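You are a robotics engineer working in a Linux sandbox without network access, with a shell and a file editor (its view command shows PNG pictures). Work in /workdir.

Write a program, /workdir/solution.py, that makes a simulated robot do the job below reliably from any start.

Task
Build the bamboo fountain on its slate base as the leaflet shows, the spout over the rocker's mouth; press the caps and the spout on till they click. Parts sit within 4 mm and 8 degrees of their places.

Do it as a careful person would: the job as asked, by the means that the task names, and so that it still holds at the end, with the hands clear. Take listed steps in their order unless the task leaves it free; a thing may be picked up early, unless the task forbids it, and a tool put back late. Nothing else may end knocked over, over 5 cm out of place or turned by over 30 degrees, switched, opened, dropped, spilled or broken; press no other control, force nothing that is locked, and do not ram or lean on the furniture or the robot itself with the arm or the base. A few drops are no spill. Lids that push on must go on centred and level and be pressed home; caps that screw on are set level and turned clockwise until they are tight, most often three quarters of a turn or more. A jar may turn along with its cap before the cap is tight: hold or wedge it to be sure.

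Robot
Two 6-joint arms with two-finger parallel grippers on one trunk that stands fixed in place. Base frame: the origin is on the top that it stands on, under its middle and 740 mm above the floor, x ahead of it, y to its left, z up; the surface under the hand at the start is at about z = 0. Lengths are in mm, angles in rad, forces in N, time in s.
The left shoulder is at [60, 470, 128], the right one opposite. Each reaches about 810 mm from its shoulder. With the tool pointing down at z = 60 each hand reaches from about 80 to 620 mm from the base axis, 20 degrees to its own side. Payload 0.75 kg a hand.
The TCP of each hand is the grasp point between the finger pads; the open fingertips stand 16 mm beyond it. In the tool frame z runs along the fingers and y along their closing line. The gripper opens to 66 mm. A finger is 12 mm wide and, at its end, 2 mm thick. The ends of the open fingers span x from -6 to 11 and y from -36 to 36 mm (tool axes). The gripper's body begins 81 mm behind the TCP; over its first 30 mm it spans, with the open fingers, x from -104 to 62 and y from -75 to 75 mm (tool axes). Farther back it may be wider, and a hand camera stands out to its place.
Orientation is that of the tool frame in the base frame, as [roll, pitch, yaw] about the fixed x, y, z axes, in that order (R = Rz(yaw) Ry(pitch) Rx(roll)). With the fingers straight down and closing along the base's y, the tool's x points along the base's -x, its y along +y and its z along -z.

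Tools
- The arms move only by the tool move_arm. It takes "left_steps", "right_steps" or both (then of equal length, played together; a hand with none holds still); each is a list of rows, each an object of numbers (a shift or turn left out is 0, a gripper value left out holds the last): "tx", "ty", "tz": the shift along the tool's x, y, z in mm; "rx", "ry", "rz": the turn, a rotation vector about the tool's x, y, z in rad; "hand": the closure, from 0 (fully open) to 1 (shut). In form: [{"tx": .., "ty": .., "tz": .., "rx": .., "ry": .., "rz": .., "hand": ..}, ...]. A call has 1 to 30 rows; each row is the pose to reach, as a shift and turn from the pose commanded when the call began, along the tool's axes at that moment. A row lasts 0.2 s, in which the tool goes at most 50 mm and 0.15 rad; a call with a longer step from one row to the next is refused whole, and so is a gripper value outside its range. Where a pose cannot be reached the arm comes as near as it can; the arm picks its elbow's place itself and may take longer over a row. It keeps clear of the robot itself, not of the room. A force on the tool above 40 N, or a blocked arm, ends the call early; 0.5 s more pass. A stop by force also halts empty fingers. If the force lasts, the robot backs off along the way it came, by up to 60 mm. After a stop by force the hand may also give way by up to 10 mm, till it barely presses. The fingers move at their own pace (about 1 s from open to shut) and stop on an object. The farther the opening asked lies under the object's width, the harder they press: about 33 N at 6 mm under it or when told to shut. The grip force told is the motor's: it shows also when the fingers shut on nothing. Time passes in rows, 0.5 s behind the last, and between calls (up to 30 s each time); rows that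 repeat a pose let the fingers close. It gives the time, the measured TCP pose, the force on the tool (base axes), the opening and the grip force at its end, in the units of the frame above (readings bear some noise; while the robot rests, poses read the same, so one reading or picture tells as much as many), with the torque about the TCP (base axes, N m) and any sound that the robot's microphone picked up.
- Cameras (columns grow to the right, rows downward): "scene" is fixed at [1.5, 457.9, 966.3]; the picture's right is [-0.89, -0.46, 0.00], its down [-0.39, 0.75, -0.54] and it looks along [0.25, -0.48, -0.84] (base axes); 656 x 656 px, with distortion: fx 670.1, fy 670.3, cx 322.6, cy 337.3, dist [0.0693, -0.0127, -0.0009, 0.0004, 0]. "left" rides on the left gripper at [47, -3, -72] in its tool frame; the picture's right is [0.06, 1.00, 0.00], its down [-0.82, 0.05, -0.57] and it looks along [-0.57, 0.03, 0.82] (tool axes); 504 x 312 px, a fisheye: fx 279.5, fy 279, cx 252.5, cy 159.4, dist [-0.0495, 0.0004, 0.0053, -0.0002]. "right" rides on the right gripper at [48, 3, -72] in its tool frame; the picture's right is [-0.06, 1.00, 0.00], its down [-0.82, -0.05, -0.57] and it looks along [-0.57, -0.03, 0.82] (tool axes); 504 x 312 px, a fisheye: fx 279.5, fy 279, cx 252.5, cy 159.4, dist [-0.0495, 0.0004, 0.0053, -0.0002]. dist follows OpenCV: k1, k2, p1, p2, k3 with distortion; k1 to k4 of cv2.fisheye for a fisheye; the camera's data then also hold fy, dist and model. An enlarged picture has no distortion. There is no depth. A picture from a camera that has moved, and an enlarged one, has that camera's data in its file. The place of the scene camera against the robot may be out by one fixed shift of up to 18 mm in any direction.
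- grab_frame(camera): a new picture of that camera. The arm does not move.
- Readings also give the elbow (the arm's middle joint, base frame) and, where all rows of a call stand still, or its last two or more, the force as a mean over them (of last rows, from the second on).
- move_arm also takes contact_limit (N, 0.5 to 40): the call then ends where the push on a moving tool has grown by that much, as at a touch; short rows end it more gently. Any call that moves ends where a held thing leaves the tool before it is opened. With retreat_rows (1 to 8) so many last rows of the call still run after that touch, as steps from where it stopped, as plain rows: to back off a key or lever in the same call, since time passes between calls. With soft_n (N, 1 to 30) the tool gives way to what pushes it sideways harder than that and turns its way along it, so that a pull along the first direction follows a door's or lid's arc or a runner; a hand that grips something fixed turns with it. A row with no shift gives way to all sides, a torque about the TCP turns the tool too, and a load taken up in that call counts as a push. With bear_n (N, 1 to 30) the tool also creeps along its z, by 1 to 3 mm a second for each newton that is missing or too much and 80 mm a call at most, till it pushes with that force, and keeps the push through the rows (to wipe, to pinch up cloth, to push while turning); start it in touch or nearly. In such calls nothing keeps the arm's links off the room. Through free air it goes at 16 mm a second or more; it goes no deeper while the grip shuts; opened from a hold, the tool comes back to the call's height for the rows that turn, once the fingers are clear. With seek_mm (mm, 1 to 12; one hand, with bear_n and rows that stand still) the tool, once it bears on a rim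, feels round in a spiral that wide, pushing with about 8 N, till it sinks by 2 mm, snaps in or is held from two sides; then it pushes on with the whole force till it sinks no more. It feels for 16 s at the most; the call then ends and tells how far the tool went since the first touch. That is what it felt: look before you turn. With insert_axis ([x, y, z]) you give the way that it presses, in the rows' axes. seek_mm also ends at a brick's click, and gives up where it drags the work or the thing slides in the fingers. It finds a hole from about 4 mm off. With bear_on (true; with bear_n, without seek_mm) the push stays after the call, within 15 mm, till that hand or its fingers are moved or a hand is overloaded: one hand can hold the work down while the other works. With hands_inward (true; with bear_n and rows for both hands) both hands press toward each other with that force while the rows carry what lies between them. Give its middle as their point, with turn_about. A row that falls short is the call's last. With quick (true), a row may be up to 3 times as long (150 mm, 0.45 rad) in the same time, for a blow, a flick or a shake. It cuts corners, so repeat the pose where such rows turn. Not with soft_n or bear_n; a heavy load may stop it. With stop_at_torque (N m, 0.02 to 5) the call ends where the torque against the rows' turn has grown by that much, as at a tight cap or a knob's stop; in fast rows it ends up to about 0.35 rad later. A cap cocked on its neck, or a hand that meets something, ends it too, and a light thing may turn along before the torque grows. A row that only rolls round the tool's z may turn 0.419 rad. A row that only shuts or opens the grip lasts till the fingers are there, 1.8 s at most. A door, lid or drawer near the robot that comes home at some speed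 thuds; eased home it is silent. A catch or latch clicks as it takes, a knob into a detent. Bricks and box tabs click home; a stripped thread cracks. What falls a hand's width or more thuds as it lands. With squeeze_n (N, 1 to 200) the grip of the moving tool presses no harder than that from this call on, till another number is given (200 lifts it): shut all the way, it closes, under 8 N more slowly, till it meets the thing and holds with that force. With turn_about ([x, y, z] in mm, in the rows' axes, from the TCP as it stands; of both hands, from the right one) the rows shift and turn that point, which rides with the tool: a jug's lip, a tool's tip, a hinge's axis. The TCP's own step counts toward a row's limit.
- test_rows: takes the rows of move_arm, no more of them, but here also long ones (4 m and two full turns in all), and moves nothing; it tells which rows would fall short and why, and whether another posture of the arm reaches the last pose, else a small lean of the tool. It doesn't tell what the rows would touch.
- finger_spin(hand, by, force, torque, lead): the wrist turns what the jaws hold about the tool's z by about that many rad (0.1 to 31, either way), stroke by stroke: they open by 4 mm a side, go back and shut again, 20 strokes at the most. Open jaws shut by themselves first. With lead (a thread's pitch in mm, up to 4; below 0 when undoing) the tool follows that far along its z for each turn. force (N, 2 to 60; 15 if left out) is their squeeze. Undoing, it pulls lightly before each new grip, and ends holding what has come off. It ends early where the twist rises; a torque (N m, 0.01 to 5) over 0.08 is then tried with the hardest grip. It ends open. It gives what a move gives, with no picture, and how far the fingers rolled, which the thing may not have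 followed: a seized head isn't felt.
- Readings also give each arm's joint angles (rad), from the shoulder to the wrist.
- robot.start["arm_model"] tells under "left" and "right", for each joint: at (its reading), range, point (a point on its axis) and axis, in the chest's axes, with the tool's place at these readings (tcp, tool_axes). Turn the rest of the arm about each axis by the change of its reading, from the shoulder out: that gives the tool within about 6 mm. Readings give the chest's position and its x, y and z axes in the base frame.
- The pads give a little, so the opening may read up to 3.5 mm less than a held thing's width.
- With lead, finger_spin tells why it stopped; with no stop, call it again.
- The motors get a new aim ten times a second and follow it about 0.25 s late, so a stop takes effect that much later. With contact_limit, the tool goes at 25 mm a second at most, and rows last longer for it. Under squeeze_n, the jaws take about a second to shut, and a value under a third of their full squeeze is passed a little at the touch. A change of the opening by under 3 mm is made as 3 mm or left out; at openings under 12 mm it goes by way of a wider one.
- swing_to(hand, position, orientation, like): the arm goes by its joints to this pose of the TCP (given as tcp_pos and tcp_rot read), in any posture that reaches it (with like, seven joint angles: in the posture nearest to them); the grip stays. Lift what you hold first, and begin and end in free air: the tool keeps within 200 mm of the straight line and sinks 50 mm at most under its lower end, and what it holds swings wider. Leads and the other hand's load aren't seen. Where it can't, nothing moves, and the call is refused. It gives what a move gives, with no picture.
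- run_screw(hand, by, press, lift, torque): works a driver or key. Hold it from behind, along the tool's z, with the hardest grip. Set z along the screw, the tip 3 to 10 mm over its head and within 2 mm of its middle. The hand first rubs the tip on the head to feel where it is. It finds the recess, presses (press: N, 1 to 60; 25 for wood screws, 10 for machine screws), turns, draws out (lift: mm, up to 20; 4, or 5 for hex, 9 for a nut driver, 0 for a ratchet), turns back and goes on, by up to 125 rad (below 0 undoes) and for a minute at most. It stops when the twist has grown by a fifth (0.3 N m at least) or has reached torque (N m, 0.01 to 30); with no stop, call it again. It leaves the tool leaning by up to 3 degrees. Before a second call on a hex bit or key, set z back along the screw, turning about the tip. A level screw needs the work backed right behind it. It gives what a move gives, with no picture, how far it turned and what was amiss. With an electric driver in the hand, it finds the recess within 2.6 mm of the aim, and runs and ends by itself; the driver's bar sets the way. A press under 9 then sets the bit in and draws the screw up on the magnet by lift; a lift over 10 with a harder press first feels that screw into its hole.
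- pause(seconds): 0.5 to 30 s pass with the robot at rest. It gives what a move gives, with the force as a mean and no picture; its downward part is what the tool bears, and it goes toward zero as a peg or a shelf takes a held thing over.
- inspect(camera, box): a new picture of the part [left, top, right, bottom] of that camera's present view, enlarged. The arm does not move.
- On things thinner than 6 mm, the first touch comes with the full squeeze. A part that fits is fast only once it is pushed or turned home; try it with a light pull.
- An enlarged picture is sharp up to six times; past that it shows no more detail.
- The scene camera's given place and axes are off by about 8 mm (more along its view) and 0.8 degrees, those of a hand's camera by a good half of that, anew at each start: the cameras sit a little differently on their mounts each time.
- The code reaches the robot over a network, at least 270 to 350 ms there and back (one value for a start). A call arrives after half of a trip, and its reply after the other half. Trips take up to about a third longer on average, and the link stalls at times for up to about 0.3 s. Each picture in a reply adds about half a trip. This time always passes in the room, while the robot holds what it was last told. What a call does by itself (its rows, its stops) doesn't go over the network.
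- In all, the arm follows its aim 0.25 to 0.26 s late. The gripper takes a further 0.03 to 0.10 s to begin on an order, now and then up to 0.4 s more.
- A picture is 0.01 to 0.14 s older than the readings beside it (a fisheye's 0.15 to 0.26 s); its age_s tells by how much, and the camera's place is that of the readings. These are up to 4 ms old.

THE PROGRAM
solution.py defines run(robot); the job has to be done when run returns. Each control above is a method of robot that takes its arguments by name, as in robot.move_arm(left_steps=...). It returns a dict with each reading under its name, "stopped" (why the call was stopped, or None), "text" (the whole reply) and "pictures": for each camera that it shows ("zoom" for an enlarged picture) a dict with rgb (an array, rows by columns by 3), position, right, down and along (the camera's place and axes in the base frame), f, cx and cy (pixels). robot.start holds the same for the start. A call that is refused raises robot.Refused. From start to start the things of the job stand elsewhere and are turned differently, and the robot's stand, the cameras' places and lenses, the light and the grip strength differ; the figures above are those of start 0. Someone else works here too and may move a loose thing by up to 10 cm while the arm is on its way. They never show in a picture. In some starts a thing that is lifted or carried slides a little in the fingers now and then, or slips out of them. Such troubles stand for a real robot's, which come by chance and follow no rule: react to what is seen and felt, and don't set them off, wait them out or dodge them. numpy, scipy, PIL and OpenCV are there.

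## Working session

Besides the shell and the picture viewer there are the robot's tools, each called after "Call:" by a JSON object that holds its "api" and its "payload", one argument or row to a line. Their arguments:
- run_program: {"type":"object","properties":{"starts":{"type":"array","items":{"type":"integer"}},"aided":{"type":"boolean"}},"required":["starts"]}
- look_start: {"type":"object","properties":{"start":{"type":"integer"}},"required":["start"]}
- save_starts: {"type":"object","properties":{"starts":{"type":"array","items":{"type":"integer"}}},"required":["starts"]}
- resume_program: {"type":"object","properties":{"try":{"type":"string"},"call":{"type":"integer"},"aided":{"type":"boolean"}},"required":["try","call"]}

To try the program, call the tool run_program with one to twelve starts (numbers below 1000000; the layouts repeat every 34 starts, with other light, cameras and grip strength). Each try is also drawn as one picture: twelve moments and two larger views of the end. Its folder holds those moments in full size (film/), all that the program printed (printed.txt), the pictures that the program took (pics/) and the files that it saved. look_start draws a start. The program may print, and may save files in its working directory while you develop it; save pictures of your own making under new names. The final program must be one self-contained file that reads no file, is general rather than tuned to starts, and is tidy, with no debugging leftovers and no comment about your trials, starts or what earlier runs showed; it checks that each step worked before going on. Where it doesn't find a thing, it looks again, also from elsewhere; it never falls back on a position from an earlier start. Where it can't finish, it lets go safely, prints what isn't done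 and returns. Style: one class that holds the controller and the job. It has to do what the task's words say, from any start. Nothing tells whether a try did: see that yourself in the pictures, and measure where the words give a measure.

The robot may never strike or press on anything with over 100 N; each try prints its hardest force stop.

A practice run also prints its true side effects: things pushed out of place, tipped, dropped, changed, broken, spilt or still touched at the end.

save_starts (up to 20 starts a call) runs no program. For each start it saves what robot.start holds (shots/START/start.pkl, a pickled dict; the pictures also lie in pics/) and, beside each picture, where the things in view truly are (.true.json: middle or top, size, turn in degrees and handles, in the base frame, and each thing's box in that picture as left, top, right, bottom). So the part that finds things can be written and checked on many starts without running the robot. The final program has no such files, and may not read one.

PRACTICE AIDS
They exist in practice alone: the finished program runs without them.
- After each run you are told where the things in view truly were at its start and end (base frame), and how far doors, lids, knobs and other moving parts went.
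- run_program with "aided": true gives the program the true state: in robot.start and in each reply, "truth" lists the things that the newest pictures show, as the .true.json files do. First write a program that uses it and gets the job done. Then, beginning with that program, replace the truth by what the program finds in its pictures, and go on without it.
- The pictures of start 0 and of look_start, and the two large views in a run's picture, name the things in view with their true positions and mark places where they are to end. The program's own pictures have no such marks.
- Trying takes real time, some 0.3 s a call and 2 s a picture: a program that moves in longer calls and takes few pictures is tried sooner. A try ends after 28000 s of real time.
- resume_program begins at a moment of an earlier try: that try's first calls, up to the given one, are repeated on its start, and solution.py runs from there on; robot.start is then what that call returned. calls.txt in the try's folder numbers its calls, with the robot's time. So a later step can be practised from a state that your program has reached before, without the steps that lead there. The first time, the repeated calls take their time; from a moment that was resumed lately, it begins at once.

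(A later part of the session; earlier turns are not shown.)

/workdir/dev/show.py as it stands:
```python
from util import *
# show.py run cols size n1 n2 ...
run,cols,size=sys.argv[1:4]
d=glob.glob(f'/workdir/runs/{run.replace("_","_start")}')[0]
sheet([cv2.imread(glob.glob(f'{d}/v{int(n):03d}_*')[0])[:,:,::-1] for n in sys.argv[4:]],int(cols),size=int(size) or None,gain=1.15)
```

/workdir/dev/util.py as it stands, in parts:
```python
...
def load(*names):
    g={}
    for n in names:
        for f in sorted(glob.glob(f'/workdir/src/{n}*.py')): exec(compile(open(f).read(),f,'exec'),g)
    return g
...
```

View /workdir/runs/011_start1/film.png

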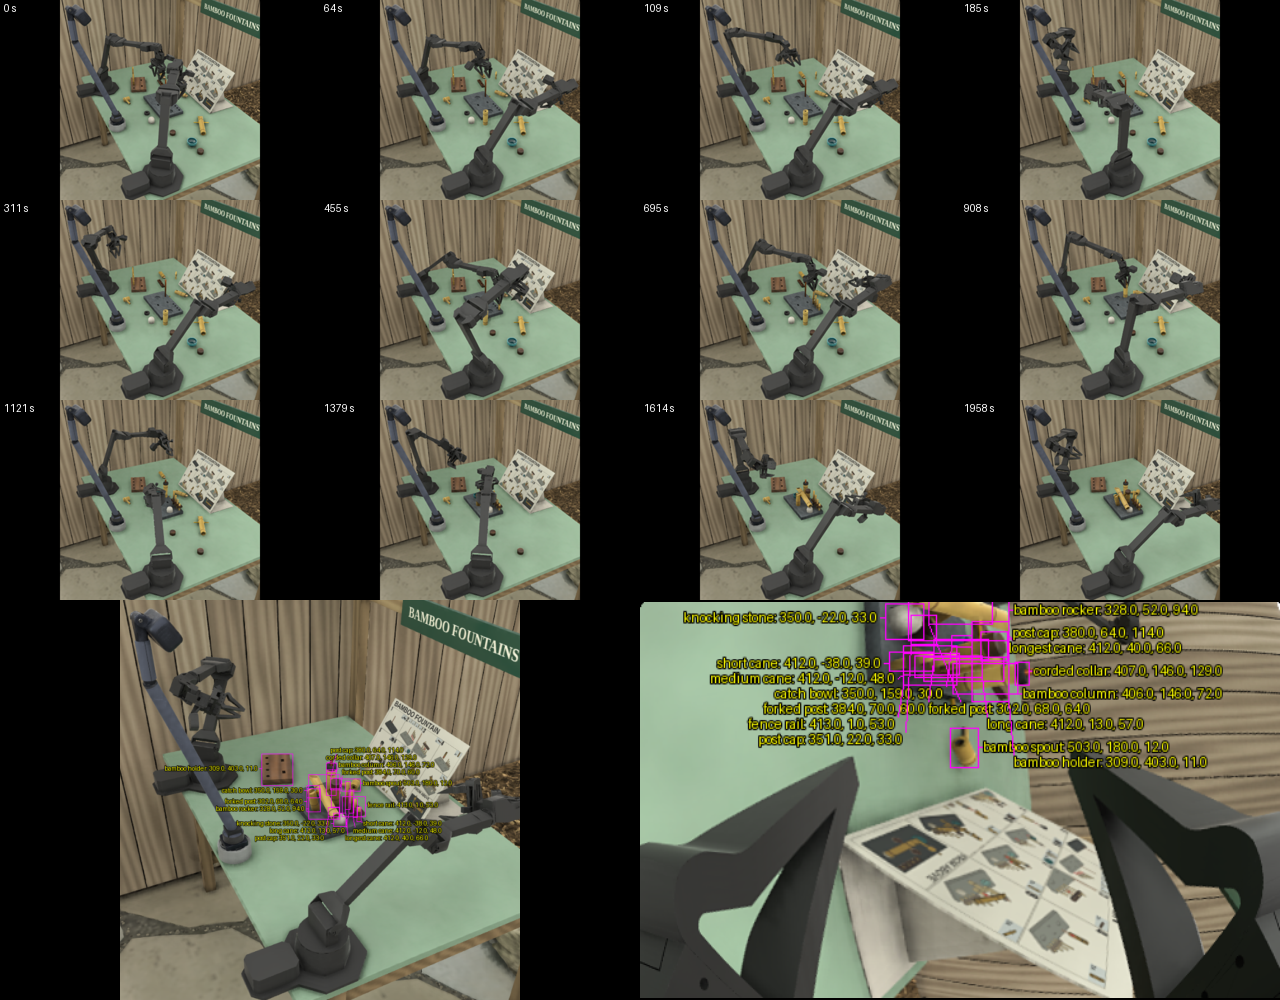

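```bash
cd /workdir; grep -E "RESULT|gripped|lower" runs/011_start1/log.txt | sed 's/np.float64//g' | cut -c1-230 | head -32; sed -n '/PLAN post/,$p' runs/011_start1/log.txt | grep -v "align" | cut -c1-260
```

```text
[ 434.4 c  36]   gripped short cane 10.4 of 12 33.3 [[0.4, -2.4, -8.0], [-0.1, 1.0, -1.7], [0.8, -0.4, -1.9], [-0.5, 0.1, 0.5]]
[ 476.1 c  37]     lower [(16.5, -0.8, 0.4, 15.0), (13.0, -0.3, -0.2, 14.8), (9.5, -0.6, 0.3, 9.0), (2.0, -0.7, 0.4, 2.1), (-1.5, -0.4, 0.1, 0.1), (-3.0, -0.6, 0.3, -0.5)]
[ 483.6 c  37] RESULT short cane [118.649  62.191   5.847] ((0.6496563916420629), (0.002087072582183353))
[ 508.2 c  38]   gripped medium cane 10.4 of 12 33.0 [[1.7, 0.1, -3.4], [-0.7, -0.8, 0.3], [1.9, -0.3, -0.8], [0.5, -0.6, 0.5], [0.3, -0.5, 0.5]]
[ 548.3 c  39]     lower [(17.9, -0.5, 0.1, 15.8), (14.4, 0.5, 0.5, 15.8), (10.9, 1.2, -0.9, 13.8), (7.4, 0.6, -1.0, 7.1), (2.0, 0.4, -1.5, 4.5), (-1.5, 0.4, -0.7, 1.4), (-3.0, 0.9, -1.8, -0.6)]
[ 555.8 c  40] RESULT medium cane [92.201 61.795  5.971] ((0.3201054994565959), (0.005147973579225607))
[ 580.6 c  40]   gripped long cane 10.4 of 12 33.3 [[1.6, 0.2, -2.4], [-0.5, -0.2, -0.3], [1.4, -0.2, -0.7], [-1.2, -0.4, -0.3], [-0.3, -0.6, -0.7], [-0.4, -0.6, -1.2], [0.3, 0.8, -1.0], [0.6, 0.6, 1.0], [-1.1, 0.2, -4.0]]
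[ 642.4 c  42]     lower [(16.3, -0.5, -0.3, 14.9), (12.8, -2.5, 0.9, 11.7), (9.3, -1.8, 0.3, 9.1), (2.0, -1.3, 0.9, 2.4), (-1.5, -1.2, 0.8, -0.1), (-3.0, -0.5, -0.1, 0.1)]
[ 649.2 c  43] RESULT long cane [66.411 61.555  5.92 ] ((0.4866042373022899), (0.002981074720877505))
[ 665.2 c  43]   gripped longest cane 10.4 of 12 33.1 [[0.1, 0.2, -2.8], [0.5, 1.0, -1.2], [0.2, 0.3, -0.0]]
[ 728.6 c  45]     lower [(16.9, 0.3, 0.0, 16.1), (13.4, 0.1, 0.3, 12.5), (9.9, 0.3, 0.0, 9.4), (2.0, 1.0, -0.6, 3.3), (-1.5, 0.8, -0.3, -1.4), (-3.0, 1.2, -0.7, -1.2)]
[ 735.9 c  46] RESULT longest cane [39.86  62.062  6.045] ((0.267899218579831), (0.0029489459977977968))
[ 754.3 c  47]   gripped rail 23.0 of 24 33.0 [[0.1, -1.7, -4.9], [0.1, 1.0, 1.4], [-1.1, -0.7, -3.5], [0.6, 0.4, -1.1], [-0.4, 0.3, 0.7]]
[ 801.4 c  48]     lower [(80.2, 0.8, -0.3, 78.9), (76.7, 1.0, -0.5, 77.1), (73.2, 0.6, 0.1, 72.3), (69.7, 0.9, -0.1, 70.5), (63.0, 0.5, 0.6, 61.5), (59.5, 1.0, 0.2, 57.9), (56.0, 1.1, 0.1, 55.2), (52.5, 0.5, 0.1, 51.0), (45.0, 0.
[ 808.2 c  48] RESULT rail [79.116 62.924 46.965] ((0.9264672492538345), (0.007593977536948767))
[ 839.3 c  49]   gripped column 27.4 of 30 32.9 [[-1.2, -1.8, -5.5], [0.3, -0.7, -0.9], [-1.3, -1.8, -1.7], [-0.8, 0.9, -2.3], [0.2, -1.5, 2.6], [0.5, 1.5, 1.2], [0.5, 0.6, 1.5], [0.2, 0.0, -0.2]]
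[ 908.8 c  51]     lower [(137.4, -0.3, 0.6, 138.3), (133.9, -0.4, 0.7, 135.3), (130.4, 0.5, 0.0, 130.3), (112.4, -0.3, 1.1, 113.7), (94.4, -0.0, 1.4, 95.4), (76.4, 0.2, 1.3, 76.1), (58.4, 0.1, 1.7, 58.7), (40.4, 0.2, 1.8, 40.7), 
[ 916.0 c  51] RESULT column [-66.074  56.357  22.191] ((0.35680855030568265), (0.0014071986890570537))
[ 932.1 c  52]   gripped collar 33.5 of 35 33.3 [[-0.8, -0.2, -5.3], [-0.7, -0.5, 0.4], [-0.6, -0.1, -2.0], [0.2, 0.5, 0.3]]
[ 956.0 c  52]     lower [(37.8, 0.3, 0.2, 37.1), (34.3, 0.3, 0.2, 33.8), (30.8, 0.6, -0.0, 30.2), (12.8, 0.4, -0.3, 12.2), (2.0, 0.8, -0.1, 2.0), (-1.5, 1.0, -0.3, 1.1), (-3.0, 0.8, -0.1, -0.1)]
[ 963.6 c  53] RESULT collar [-65.851  56.82  122.392] ((0.9245876307917132), (0.002817983631179602))
[ 990.8 c  54]   gripped stone 37.8 of 39 33.5 [[-1.2, 0.7, -6.0], [0.8, -0.2, 0.5], [0.7, -0.1, -2.2], [2.2, 0.8, 0.9], [-0.4, -0.1, 0.0]]
[1051.0 c  61]     lower [(5.7, -0.4, -0.0, 3.0), (2.2, 0.1, -0.2, 1.6), (-1.3, 0.3, 0.3, -0.1), (-3.0, 0.8, 1.0, -0.1)]
[1057.6 c  61] RESULT stone [101.482   0.475  16.262] ((0.8266088418144715), (0.013948592192167587))
[1077.2 c  62]   gripped bowl 54.7 of 56 33.6 [[-1.9, -3.9, -4.8], [1.5, 0.6, 0.9], [0.6, 0.9, 1.2], [-1.2, -1.7, -3.5], [0.7, 0.3, 1.2], [0.2, 0.1, -1.2]]
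[1133.9 c  63]     lower [(6.5, -1.5, 0.7, 6.3), (3.0, 0.8, -0.5, 3.1), (-0.5, 0.0, 1.2, 2.5), (-3.0, -0.1, 1.8, -0.2)]
[1140.2 c  64] RESULT bowl [-78.84    0.376  15.257] ((1.1897395447434054), (0.0005904381182552052))
[1182.0 c  65]   gripped post 26.6 of 28 32.8 [[0.9, -3.9, -3.3], [-0.0, 0.9, -0.5], [-0.8, -2.3, -2.9], [-0.7, 1.2, -1.4], [-0.5, -0.6, 0.8], [1.1, 0.5, 0.3], [0.4, 0.8, -0.2], [0.4, 0.8, -0.2], [-0.1, 0.6, -0.2]]
[1236.0 c  66]     lower [(17.0, 0.3, -0.3, 16.5), (13.5, 0.2, 0.5, 12.8), (10.0, -0.9, -0.4, 9.7), (6.5, -1.0, -0.1, 5.7), (2.0, -1.2, -0.6, 1.4), (-1.5, -0.3, -0.9, 0.7), (-3.0, -0.1, -1.4, -0.1)]
[1243.5 c  67] RESULT post [ 5.601 36.315  7.48 ] ((0.7619619422043752), (0.00434218782081633))
[1274.7 c  68]   gripped post 26.3 of 28 33.3 [[-0.1, -3.6, -3.1], [0.0, 0.4, 0.1], [-1.2, -1.3, -3.3], [-0.7, -1.2, -2.9], [0.4, 1.2, -1.6], [-1.2, 0.1, -2.5], [0.8, 0.3, 0.6], [-1.0, -0.3, -1.8], [-0.1, -0.5, -0.5]]
[1310.8 c  69]     lower [(15.0, -0.4, -0.3, 14.0), (11.5, -0.6, -0.4, 10.3), (8.0, -0.5, -1.1, 7.4), (2.0, -0.8, -0.3, 1.9), (-1.5, -0.1, -0.8, -0.1), (-3.0, 0.3, -0.9, 0.1)]
[1140.2 c  64] PLAN post left final cost 1.0 pad [ 0.  0. 72.] z [ 0.29  -0.641 -0.71 ] [ 0.707 -0.005 -0.707] 46 46
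[1165.6 c  65]   v080 locate post 0.91/79 0.91/188 0.95/100 0.88/142 strain 1.41
[1165.6 c  65]     moved [-0.749 -0.158  0.7  ] [ 0.065 -0.769  0.194] trim [-0.138 -0.697 -0.109] fill [0.981 0.755 0.949] match 0.91
[1182.0 c  65]   gripped post 26.6 of 28 32.8 [[0.9, -3.9, -3.3], [-0.0, 0.9, -0.5], [-0.8, -2.3, -2.9], [-0.7, 1.2, -1.4], [-0.5, -0.6, 0.8], [1.1, 0.5, 0.3], [0.4, 0.8, -0.2], [0.4, 0.8, -0.2], [-0.1, 0.6, -0.2]]
[1192.8 c  65]   v081 load post 0.96/167 0.90/135 0.98/134 0.94/243 strain 3.36
[1192.8 c  65]     grip [ 1.07  -0.238 -0.041] [ 1.639 -0.011 -1.735] trim [-0.207 -0.64  -1.531] [-0.039  0.046 -0.129] tip [ 0.434 -0.554 -0.75 ] match 0.94
[1204.8 c  66]   v082 load post 0.97/167 0.90/132 0.96/116 0.98/239 strain 2.81
[1204.8 c  66]     grip [-0.509 -0.347  0.531] [ 0.13  -0.028 -0.096] trim [-0.239  0.133  0.58 ] [-0.014 -0.056 -0.102] tip [-0.169  0.474 -0.147] match 0.93
[1215.2 c  66]   v083 load post 0.96/169 0.87/137 0.96/114 0.98/239 strain 2.75
[1215.2 c  66]     grip [-0.05   0.523 -0.356] [ 0.019 -0.005 -0.012] trim [0.42  0.166 0.038] [-0.015 -0.031 -0.06 ] tip [ 0.139 -0.362  0.264] match 0.92
[1225.7 c  66]   v084 load post 0.98/169 0.89/136 0.96/112 0.98/243 strain 2.85
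[1225.7 c  66]     grip [ 0.033 -0.115 -0.003] [-0.064 -0.006 -0.086] trim [-0.123 -0.287 -0.109] [-0.018  0.022 -0.033] tip [-0.14  -0.335 -0.088] match 0.94
[1236.0 c  66]     lower [(17.0, 0.3, -0.3, 16.5), (13.5, 0.2, 0.5, 12.8), (10.0, -0.9, -0.4, 9.7), (6.5, -1.0, -0.1, 5.7), (2.0, -1.2, -0.6, 1.4), (-1.5, -0.3, -0.9, 0.7), (-3.0, -0.1, -1.4, -0.1)]
[1243.5 c  67]   v085 locate post 0.92/199 0.96/192 0.97/117 0.97/245 strain 3.36
[1243.5 c  67]     moved [0.783 1.068 0.603] [-0.198  0.378  0.244] trim [ 0.796  0.771 -0.163] fill [0.967 0.892 0.917] match 0.94
[1243.5 c  67] RESULT post [ 5.601 36.315  7.48 ] (np.float64(0.7619619422043752), np.float64(0.00434218782081633))
[1243.5 c  67] PLAN post left final cost 0.89 pad [ 0.  0. 72.] z [-0.073 -0.697 -0.713] [ 0.707 -0.005 -0.707] 46 46
[1257.9 c  68]   v086 locate post 0.93/190 0.85/197 0.91/158 0.67/51 strain 3.72
[1257.9 c  68]     moved [-2.174 -2.517  1.401] [-0.127  0.863 -0.003] trim [-0.613  4.119  1.415] fill [0.921 0.944 0.852] match 0.89
[1274.7 c  68]   gripped post 26.3 of 28 33.3 [[-0.1, -3.6, -3.1], [0.0, 0.4, 0.1], [-1.2, -1.3, -3.3], [-0.7, -1.2, -2.9], [0.4, 1.2, -1.6], [-1.2, 0.1, -2.5], [0.8, 0.3, 0.6], [-1.0, -0.3, -1.8], [-0.1, -0.5, -0.5]]
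[1285.3 c  68]   v087 load post 1.00/153 0.92/167 0.96/188 0.98/347 strain 3.47
[1285.3 c  68]     grip [-4.116 -0.11  -4.202] [ 4.438 -0.345  4.48 ] trim [-0.886 -0.395 -0.006] [-0.148  0.084 -0.045] tip [-0.581 -0.783  5.873] match 0.95
[1293.7 c  68]   v088 load post 0.97/132 0.94/175 0.98/189 1.00/278 strain 3.09
[1293.7 c  68]     grip [-0.144  0.259 -0.219] [-0.035  0.039 -0.04 ] trim [ 0.713  0.403 -0.118] [-0.01  -0.12   0.156] tip [0.745 0.65  0.147] match 0.95
[1301.6 c  69]   v089 load post 0.95/132 0.95/175 0.97/189 0.99/277 strain 3.03
[1301.6 c  69]     grip [ 0.264 -0.098  0.029] [ 0.076 -0.066  0.058] trim [ 0.064 -0.106  0.079] [ 0.053  0.088 -0.077] tip [-0.13  -0.166 -0.132] match 0.95
[1310.8 c  69]     lower [(15.0, -0.4, -0.3, 14.0), (11.5, -0.6, -0.4, 10.3), (8.0, -0.5, -1.1, 7.4), (2.0, -0.8, -0.3, 1.9), (-1.5, -0.1, -0.8, -0.1), (-3.0, 0.3, -0.9, 0.1)]
[1318.2 c  69]   v090 locate post 0.99/198 0.91/227 0.98/207 0.98/336 strain 2.72
[1318.2 c  69]     moved [-0.352  0.47   0.334] [-0.102  0.028 -0.103] trim [-0.339  0.535 -0.984] fill [0.975 0.989 0.904] match 0.95
[1318.2 c  69] RESULT post [  5.461 -36.111   7.453] (np.float64(0.6758415963695416), np.float64(0.0063336127229257485))
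[1318.2 c  69] PLAN rocker right final cost 0.16 pad [32.  0.  1.] z [ 0.021 -0.    -1.   ] [ 0.002  0.247 -0.969] 48 48
[1336.5 c  70]   v091 locate rocker 0.97/409 0.82/288 0.83/445 0.00/0 strain 4.14
[1336.5 c  70]     moved [ 1.547  1.569 -1.177] [0.557 1.04  0.176] trim [ 0.659  1.324 -2.485] fill [0.984 0.858 0.983] match 0.87
[1353.0 c  70]   gripped rocker 28.4 of 30 33.5 [[1.2, 0.4, -3.6], [1.7, 1.0, 1.0], [-1.1, -0.7, -1.3], [1.1, 0.6, -1.6], [0.3, 0.2, 0.4], [-1.4, 0.0, -3.8], [-0.7, -0.4, -0.7], [-0.8, -0.4, -0.7], [-0.2, -0.1, -0.2]]
[1359.7 c  70]   v092 load rocker 0.00/0 0.92/256 0.98/206 1.00/141 strain 1.32
[1359.7 c  70]     grip [ 0.163  0.248 -1.264] [ 0.92   0.887 -0.282] trim [-0.117  0.589 -0.106] [ 0.101  0.128 -0.084] tip [-0.457  0.255  0.666] match 0.93
[1367.9 c  71]   v093 load rocker 0.00/0 0.87/264 0.98/204 1.00/160 strain 1.12
[1367.9 c  71]     grip [0.66  0.082 0.681] [-0.031  0.119 -0.002] trim [ 0.549 -0.278 -1.08 ] [-0.001 -0.019  0.024] tip [ 0.434 -0.753 -1.955] match 0.91
[1378.6 c  71]   v094 load rocker 0.00/0 0.93/257 0.98/206 1.00/148 strain 0.85
[1378.6 c  71]     grip [-0.378 -0.13  -1.14 ] [ 0.031 -0.068  0.035] trim [ 0.038  0.211 -0.286] [0.007 0.001 0.046] tip [0.192 0.312 0.946] match 0.94
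[1389.1 c  72]   v095 load rocker 0.00/0 0.89/257 0.98/204 1.00/156 strain 0.88
[1389.1 c  72]     grip [-0.193  0.252  0.385] [ 0.08  -0.013  0.008] trim [-0.067 -0.079  0.44 ] [0.013 0.092 0.015] tip [-0.332  0.196  0.127] match 0.92
[1393.3 c  72]     lower [(17.8, -0.2, 0.1, 21.4), (14.3, 0.0, 0.3, 18.8)]
[1403.6 c  72]   v096 load rocker 0.00/0 0.89/257 0.99/206 1.00/154 strain 1.26
[1403.6 c  72]     grip [ 0.118 -0.36   0.033] [-0.08   0.083 -0.031] trim [-0.171  0.147  1.061] [ 0.138 -0.055 -0.097] tip [0.221 0.058 1.02 ] match 0.92
[1406.7 c  72]   v097 load rocker 0.00/0 0.88/260 0.98/206 1.00/157 strain 0.82
[1406.7 c  72]     grip [ 0.067  0.086 -0.169] [ 0.129 -0.034  0.009] trim [ 0.103 -0.035 -0.49 ] [-0.033  0.012  0.032] tip [ 0.01  -0.145 -0.338] match 0.92
[1416.0 c  72]     lower [(18.8, 0.1, -0.7, 17.6), (15.3, -0.5, -0.7, 13.4), (11.8, -0.5, -1.2, 3.9), (2.0, -0.4, -0.6, -0.7), (-1.5, 0.3, 0.4, -0.3), (-3.0, 0.2, 0.9, -1.6)]
[1423.0 c  73]   v098 locate rocker 0.00/0 0.93/176 0.96/337 0.97/175 strain 1.82
[1423.0 c  73]     moved [-0.203 -1.26   0.481] [ 2.85  -0.028  0.173] trim [ 0.27  -0.826  0.102] fill [0.    0.729 0.973] match 0.94
[1423.0 c  73] RESULT rocker [ 4.958  0.179 93.672] (np.float64(0.6128745751890446), np.float64(0.020730417799810365))
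[1423.0 c  73] PLAN cap right final cost 1.3 pad [ 0.  0. 12.] z [-0.346  0.359 -0.867] [ 0.484  0.126 -0.866] 54 54
[1442.2 c  74]   v099 locate cap 0.92/53 0.96/93 0.89/124 0.00/0 strain 2.36
[1442.2 c  74]     moved [ 1.295  0.007 -0.554] [0.496 0.112 0.19 ] trim [-1.693 -0.699 -1.768] fill [0.907 0.48  0.854] match 0.9
[1452.4 c  74]   gripped cap 34.6 of 36 33.1 [[-2.0, 2.5, -4.3], [-0.6, 0.8, -0.1], [-0.7, 1.7, -1.1], [0.0, -0.4, -0.9]]
[1461.0 c  74]   v100 load cap 1.00/3 0.93/74 1.00/83 1.00/94 strain 2.23
[1461.0 c  74]     grip [-0.844 -0.054 -1.428] [ 0.095  1.392 -0.038] trim [-1.03   0.141 -0.202] [ 0.142 -0.052 -0.009] tip [-1.28   0.037  1.468] match 0.94
[1473.1 c  75]   v101 load cap 1.00/3 0.77/71 0.95/83 1.00/144 strain 1.75
[1473.1 c  75]     grip [-0.049  0.016  0.215] [-0.3   -0.336  0.156] trim [-0.064  0.024  0.35 ] [ 0.039 -0.057  0.009] tip [0.149 0.171 0.192] match 0.84
[1481.0 c  75]   v102 load cap 1.00/5 0.90/71 0.95/82 1.00/122 strain 1.8
[1481.0 c  75]     grip [-0.079  0.252  0.164] [ 0.09  -0.744  0.022] trim [-0.083  0.067 -0.499] [ 0.039  0.011 -0.002] tip [ 0.144  0.386 -0.601] match 0.9
[1487.6 c  75]     lower [(11.7, 0.6, 1.4, 14.3), (8.2, 0.5, 1.8, 10.0), (4.7, 0.5, 1.5, 6.0), (1.2, 0.5, 1.6, 5.7)]
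[1489.1 c  75]     push 10 [ 0.189 -0.646 -0.515] [-4.5, -12.1, 7.9]
[1490.5 c  75]     push 16 [ 0.062 -0.357 -3.009] [2.0, 4.6, 15.5]
[1491.9 c  75]    reply: right None ['heard: snap'] [ 1.161  0.874  0.651 -0.433  1.299  1.014]
[1491.9 c  75]     push 22 [-0.412 -1.32  -9.199] [3.6, 3.6, 18.1]
[1493.4 c  75]     push 28 [ -4.649  -2.152 -32.502] [5.4, 8.0, 17.8]
[1495.0 c  75]    reply: right stopped in row 3 (right hand): the force on the tool passed its limit at 40 N (the readings are from after the stop); the commanded pose is now the measured one ['stopped in row 3 (right hand): the force on the tool passed its li
[1495.0 c  75] SETBACK the right arm stopped: stopped in row 3 (right hand): the force on the tool passed its limit at 40 N (the readings are from after the stop); the commanded pose is now the measured one
[1501.8 c  75] FIND AGAIN ['cap'] [392.912  55.993  75.634]
[1534.9 c  76]   findings 6
[1564.2 c  78]   findings 12
[1658.8 c  84]   findings 27
[1736.1 c  91]   findings 41
[1736.1 c  91] PLAN cap right final cost 1.36 pad [ 0.  0. 12.] z [ 0.01  -0.498 -0.867] [ 0.484  0.126 -0.866] 54 54
[1756.3 c  92]   v107 locate cap 0.95/123 0.99/122 0.92/123 0.00/0 strain 2.65
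[1756.3 c  92]     moved [0.657 0.126 0.73 ] [-0.363  0.071 -0.971] trim [-1.343 -0.467 -3.076] fill [0.933 0.629 0.806] match 0.94
[1770.2 c  92]   gripped cap 34.6 of 36 32.9 [[-1.2, -7.2, -5.6], [-0.5, -3.2, 0.0], [-0.4, -0.6, -0.3], [0.3, -2.6, -1.3], [0.3, -1.1, 0.5], [0.3, -1.1, 0.5], [0.5, -0.3, 0.5]]
[1778.5 c  92]   v108 load cap 0.95/6 0.99/74 0.92/81 1.00/94 strain 1.33
[1778.5 c  92]     grip [ 0.506 -0.015 -1.843] [-0.757  0.26   0.366] trim [-0.758 -0.337 -0.268] [ 0.111 -0.109 -0.017] tip [-2.149 -0.48   1.056] match 0.92
[1793.0 c  92]   v109 load cap 0.00/0 0.87/74 0.94/82 0.98/110 strain 1.39
[1793.0 c  92]     grip [-0.245 -0.083 -0.488] [ 0.564  2.019 -0.392] trim [-0.35   0.29   0.504] [ 0.112 -0.013  0.077] tip [-0.684  0.036  1.087] match 0.88
[1803.8 c  93]   v110 load cap 0.00/0 1.00/63 0.93/82 1.00/120 strain 3.24
[1803.8 c  93]     grip [-4.021 -0.54  -9.763] [-1.42  -2.253  0.856] trim [ 0.594 -0.411 -1.144] [ 0.025  0.053 -0.003] tip [-0.66  -0.937  9.24 ] match 0.93
[1815.0 c  93]   v111 load cap 0.00/0 0.98/63 0.81/98 1.00/122 strain 3.12
[1815.0 c  93]     grip [-0.882  0.211 -8.983] [  1.335 -13.173  -0.358] trim [-0.648 -0.158  0.748] [-0.006 -0.012 -0.004] tip [-4.501 -0.647  8.367] match 0.85
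[1815.0 c  93] SETBACK the right arm cannot reach
[1823.3 c  93] FIND AGAIN ['cap'] [389.63   53.61  121.261]
[1860.6 c  95]   findings 6
[1860.6 c  95] found cap [360.8   0.2  31.5] z [-0.01  0.    1.  ] fill 0.64 match 0.84 shown 1.43
[1860.6 c  99] SETBACK no hand can take the cap where it lies
[1871.7 c 103] SETBACK no hand can take the cap where it lies
[1871.7 c 105] PLAN spout left [508.397 130.844  16.355] cost 2.02 pad [ 0.  0. 37.] z [ 0.217 -0.018 -0.976] [-0.174 -0.192 -0.966] 48 48
[1888.9 c 106]   v113 locate spout 0.82/202 0.90/213 0.00/0 0.97/76 strain 2.54
[1888.9 c 106]     moved [ 1.181 -1.581 -1.149] [ 9.138 -1.026  5.145] trim [ 0.381 -2.352 -0.313] fill [0.956 0.979] match 0.85
[1900.4 c 106]   gripped spout 28.4 of 30 32.8 [[1.4, 2.3, -6.1], [0.5, 1.0, -0.8], [2.0, -0.4, -2.8], [0.7, -1.0, 0.4], [-0.1, 0.1, 0.4]]
[1911.0 c 106]   v114 load spout 0.96/188 0.88/91 0.79/163 0.83/88 strain 3.59
[1911.0 c 106]     grip [-0.056  0.302  2.007] [12.315  0.035 -4.23 ] trim [-0.988 -1.991 -0.581] [-0.069  0.002 -0.01 ] tip [-0.697 -3.088 -2.543] match 0.87
[1919.8 c 107]   v115 load spout 0.90/139 0.82/88 0.74/149 0.79/88 strain 2.96
[1919.8 c 107]     grip [ 0.087  0.275 -0.699] [-0.86  -0.432 -0.261] trim [ 0.157 -0.188  0.221] [-0.07   0.058  0.091] tip [ 0.639 -0.31   1.343] match 0.81
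[1924.0 c 107]     lower [(1.3, 1.8, -0.4, 4.1), (-2.0, 1.8, -0.4, 0.6)]
[1930.9 c 107]   v116 locate spout 0.74/167 0.48/201 0.81/183 0.85/97 strain 3.86
[1930.9 c 107]     moved [-0.657  0.09   0.128] [ 4.258  1.519 -2.28 ] trim [-0.614 -1.09  -1.552] fill [0.918 0.91  0.931] match 0.67
[1930.9 c 107] RESULT spout [-70.905 151.467  15.537] (np.float64(1.4044467519755035), np.float64(0.0592444902869794))
[1930.9 c 108] SETBACK no hand can take the spout where it lies
[1946.0 c 108] SETBACK no hand can take the spout where it lies
```

```bash
cd /workdir && python dev/show.py 011_1 1 0 102 108 && cp tmp/a.png tmp/b.png && python dev/show.py 011_1 1 0 113 114
```

```text
(no output)
```

View /workdir/tmp/b.png

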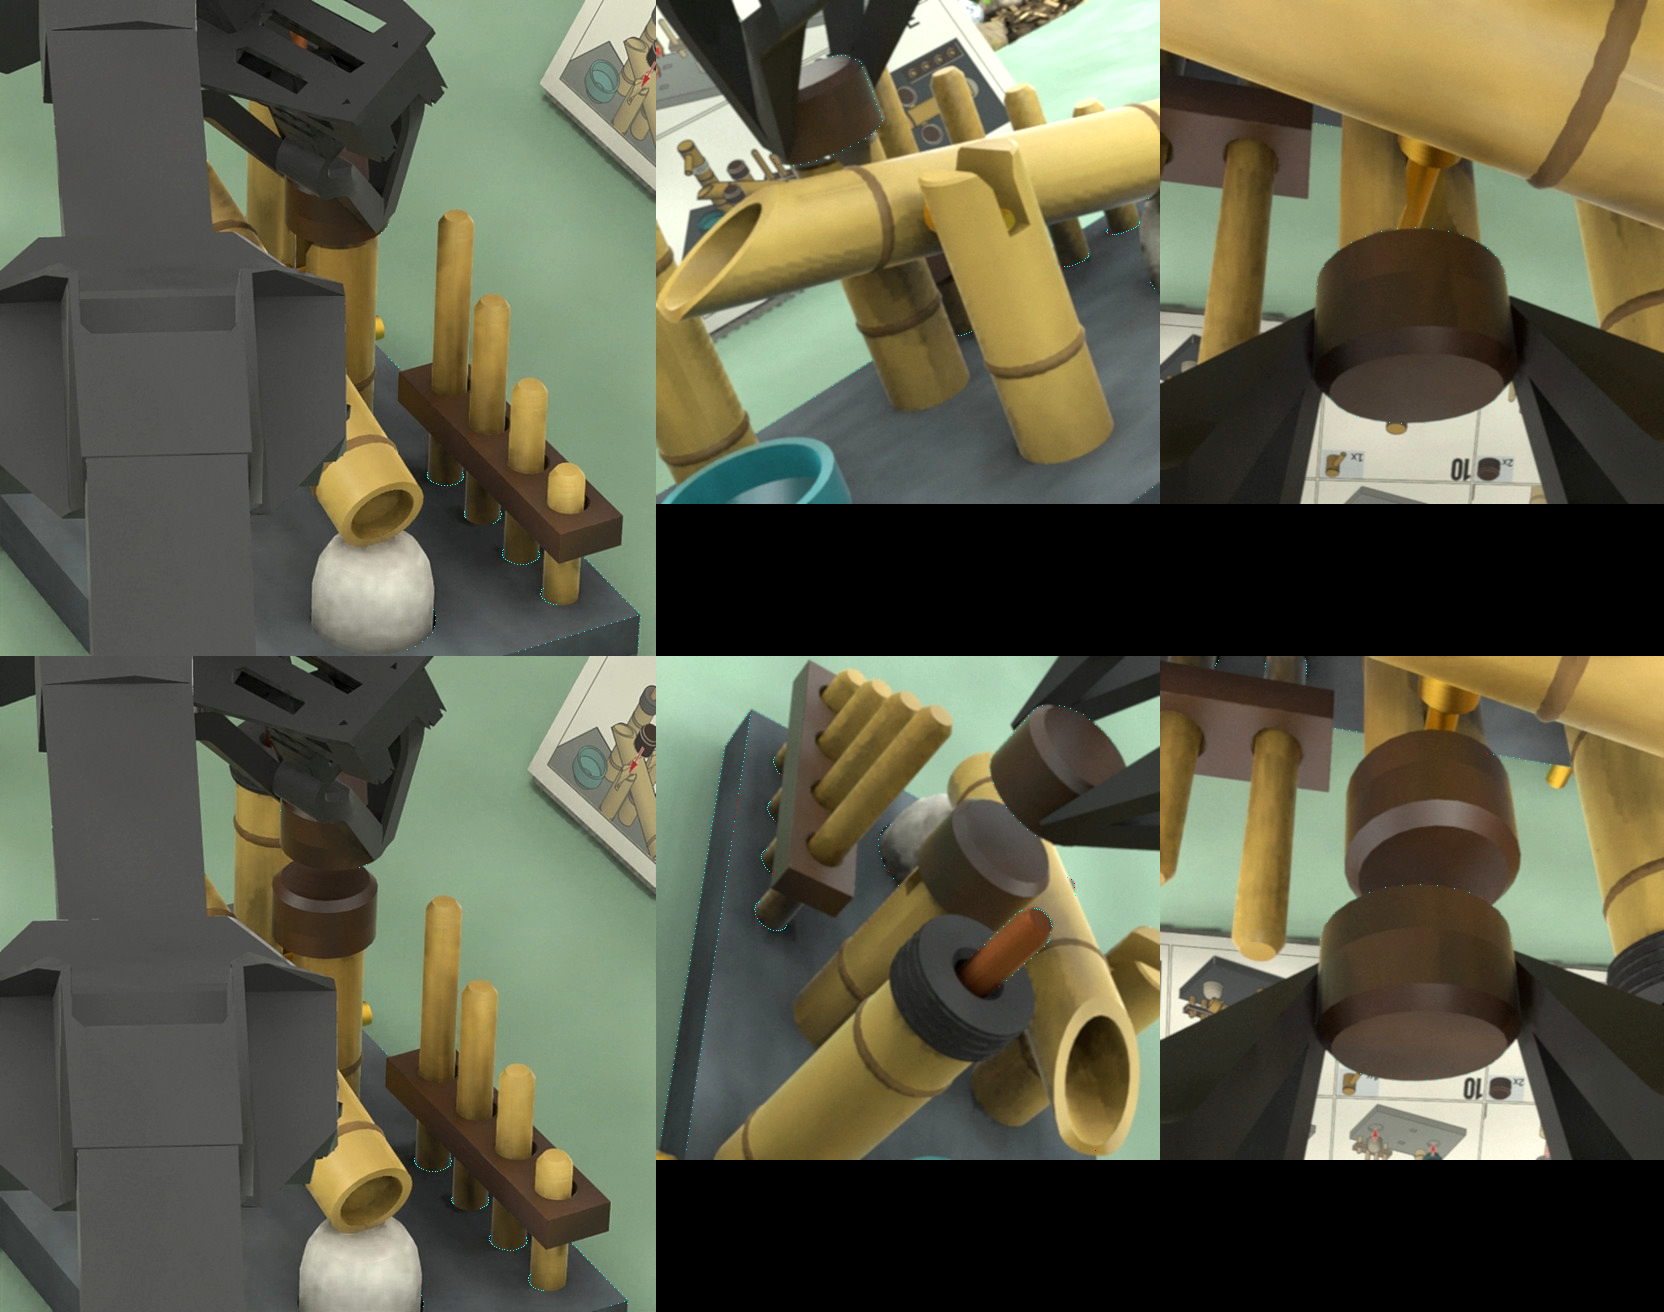

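View /workdir/tmp/a.png

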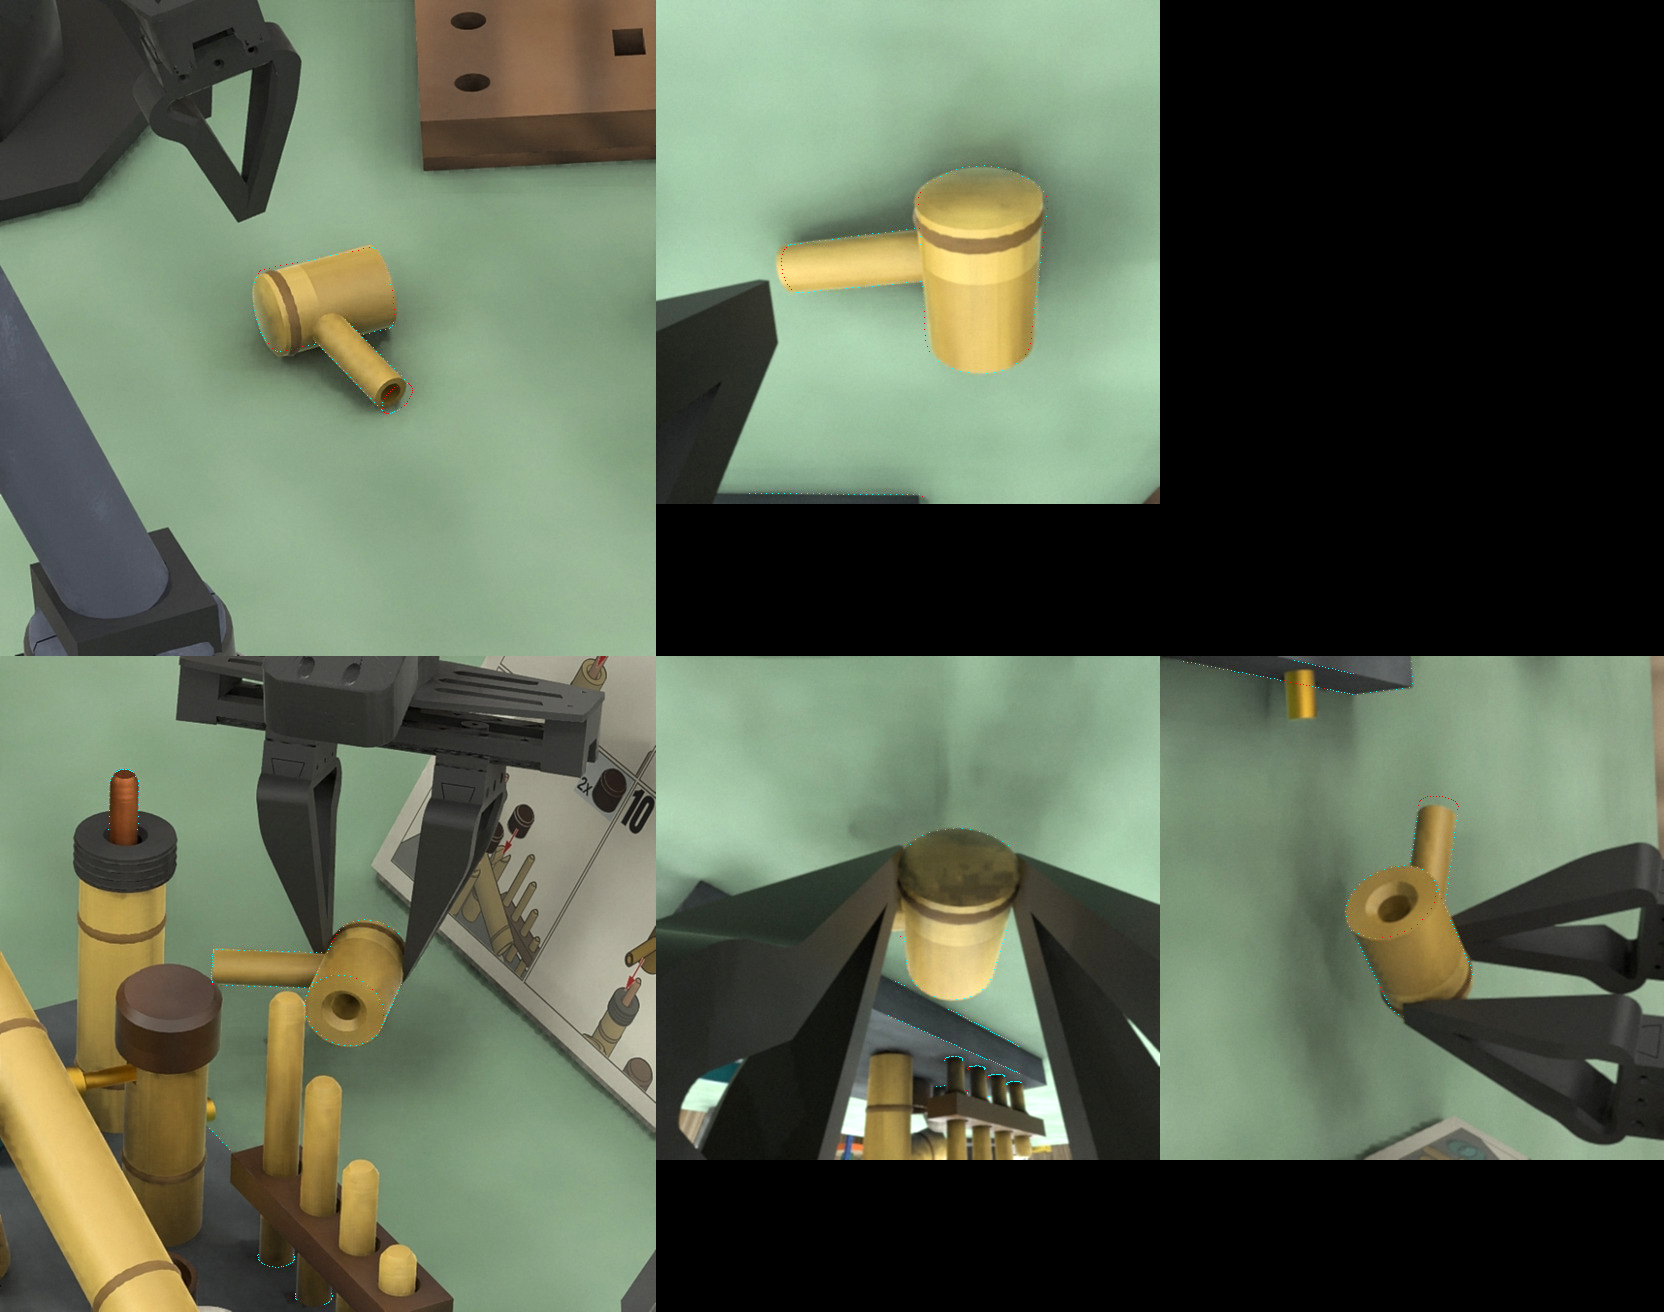

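```bash
cd /workdir && ls runs/011_start1/pics | wc -l; ls runs/011_start1/pics | grep png | tail -16 | tr '\n' ' '; grep calibrated runs/011_start1/log.txt; cat dev/util.py; tail -5 runs/011_start1/calls.txt | cut -c1-300; python - <<'E'
import json,glob
for t in json.load(open(glob.glob('/workdir/shots/1/**/*scene*.true.json',recursive=True)[0])): print(t)
E
```

```text
752
946_zoom.png 947_zoom.png 948_zoom.png 952_zoom.png 953_zoom.png 954_zoom.png 955_zoom.png 964_zoom.png 965_zoom.png 966_zoom.png 975_zoom.png 976_zoom.png 977_zoom.png 983_zoom.png 984_zoom.png 985_zoom.png [ 122.8 c   5] calibrated left [1, 5, 1, 2, 2, 2, 4, 3, 3, 9, 3] [ -0.011   0.003   0.005   0.01   -0.01   -0.003   0.     -0.     -0.002  -0.004   0.002   0.      6.796 -17.457   0.689   0.003  -0.     -5.547  -4.809   6.523   0.004  -0.004   0.001]
[ 216.1 c   8] calibrated right [5, 76, 8, 4, 11, 12, 9, 5, 5, 7, 57] [ -0.015  -0.009  -0.019   0.017  -0.008  -0.056   0.      0.      0.006   0.001   0.006   0.      2.066 -17.856   2.935  -0.008  -0.003   5.856  -1.158  -2.534  -0.01   -0.001  -0.002]
import cv2, numpy as np, pickle, glob, sys
def sheet(ims,cols,path='/workdir/tmp/a.png',size=None,gain=1.0):
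    ims=[cv2.resize(i,(size,int(size*i.shape[0]/i.shape[1])),interpolation=cv2.INTER_AREA) if size else i for i in ims]
    H=max(i.shape[0] for i in ims);W=max(i.shape[1] for i in ims)
    ims=[cv2.copyMakeBorder(i,0,H-i.shape[0],0,W-i.shape[1],0) for i in ims]
    while len(ims)%cols: ims.append(ims[0]*0)
    o=np.vstack([np.hstack(ims[i:i+cols]) for i in range(0,len(ims),cols)])
    cv2.imwrite(path,np.clip(o[:,:,::-1]*gain,0,255).astype(np.uint8))
np.set_printoptions(precision=3,suppress=True,linewidth=170)
def load(*names):
    g={}
    for n in names:
        for f in sorted(glob.glob(f'/workdir/src/{n}*.py')): exec(compile(open(f).read(),f,'exec'),g)
    return g
def campose(p):
    R=np.array([p['right'],p['down'],p['along']]).T; u,_,v=np.linalg.svd(R); T=np.eye(4); T[:3,:3]=u@v; T[:3,3]=p['position']; return T
def overlay(rgb,lines,s=1):
    im=cv2.resize(rgb,None,fx=s,fy=s,interpolation=cv2.INTER_CUBIC)
    for l in lines:
        for i,p in enumerate(l.pixels):
            ok=hasattr(l,'strength') and ((abs(l.offset[i])<max(1.2,.6*l.zoom[i]))*l.strength[i]).max()>.1
            u=((p+.5)*s).astype(int); im[u[1]:u[1]+1,u[0]:u[0]+1]=(0,255,255) if ok else (255,0,0)
    return im
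def dim_rows(g,view,C,T,form,forms,line,things=(),h=.15):
    """jacobian of normal displacement wrt shape params, pose twist in the camera frame"""
    from scipy.spatial import cKDTree
    M=g['inv'](C)@T; local=g['apply'](M,line.at); px=g['project'](view,local)
    key=lambda f,i:np.hstack([f.at[i],8*(f.n1[i]+f.n2[i])])
    J=[]
    for f in forms:
        if not hasattr(f,'tree'): f.tree=cKDTree(key(f,slice(None)))
        j=f.tree.query(key(form,line.index))[1]
        d=f.at[j]-line.at; al=f.along[j]; d-=al*(d*al).sum(1)[:,None]; d[np.linalg.norm(d,axis=1)>5*h]=0
        J.append(((g['project'](view,g['apply'](M,line.at+d))-px)*line.normal).sum(1)/h)
    depth=local[:,2:]
    push=np.hstack([line.normal,-(line.normal*local[:,:2]).sum(1)[:,None]/depth])*view.f/depth
    return np.array(J).T,np.hstack([push,np.cross(local,push)]),px
1136 1947.8 s move_arm
1137 1949.0 s move_arm
1138 1951.5 s move_arm
1139 1952.8 s move_arm
1140 1958.2 s move_arm
time_s
things
```

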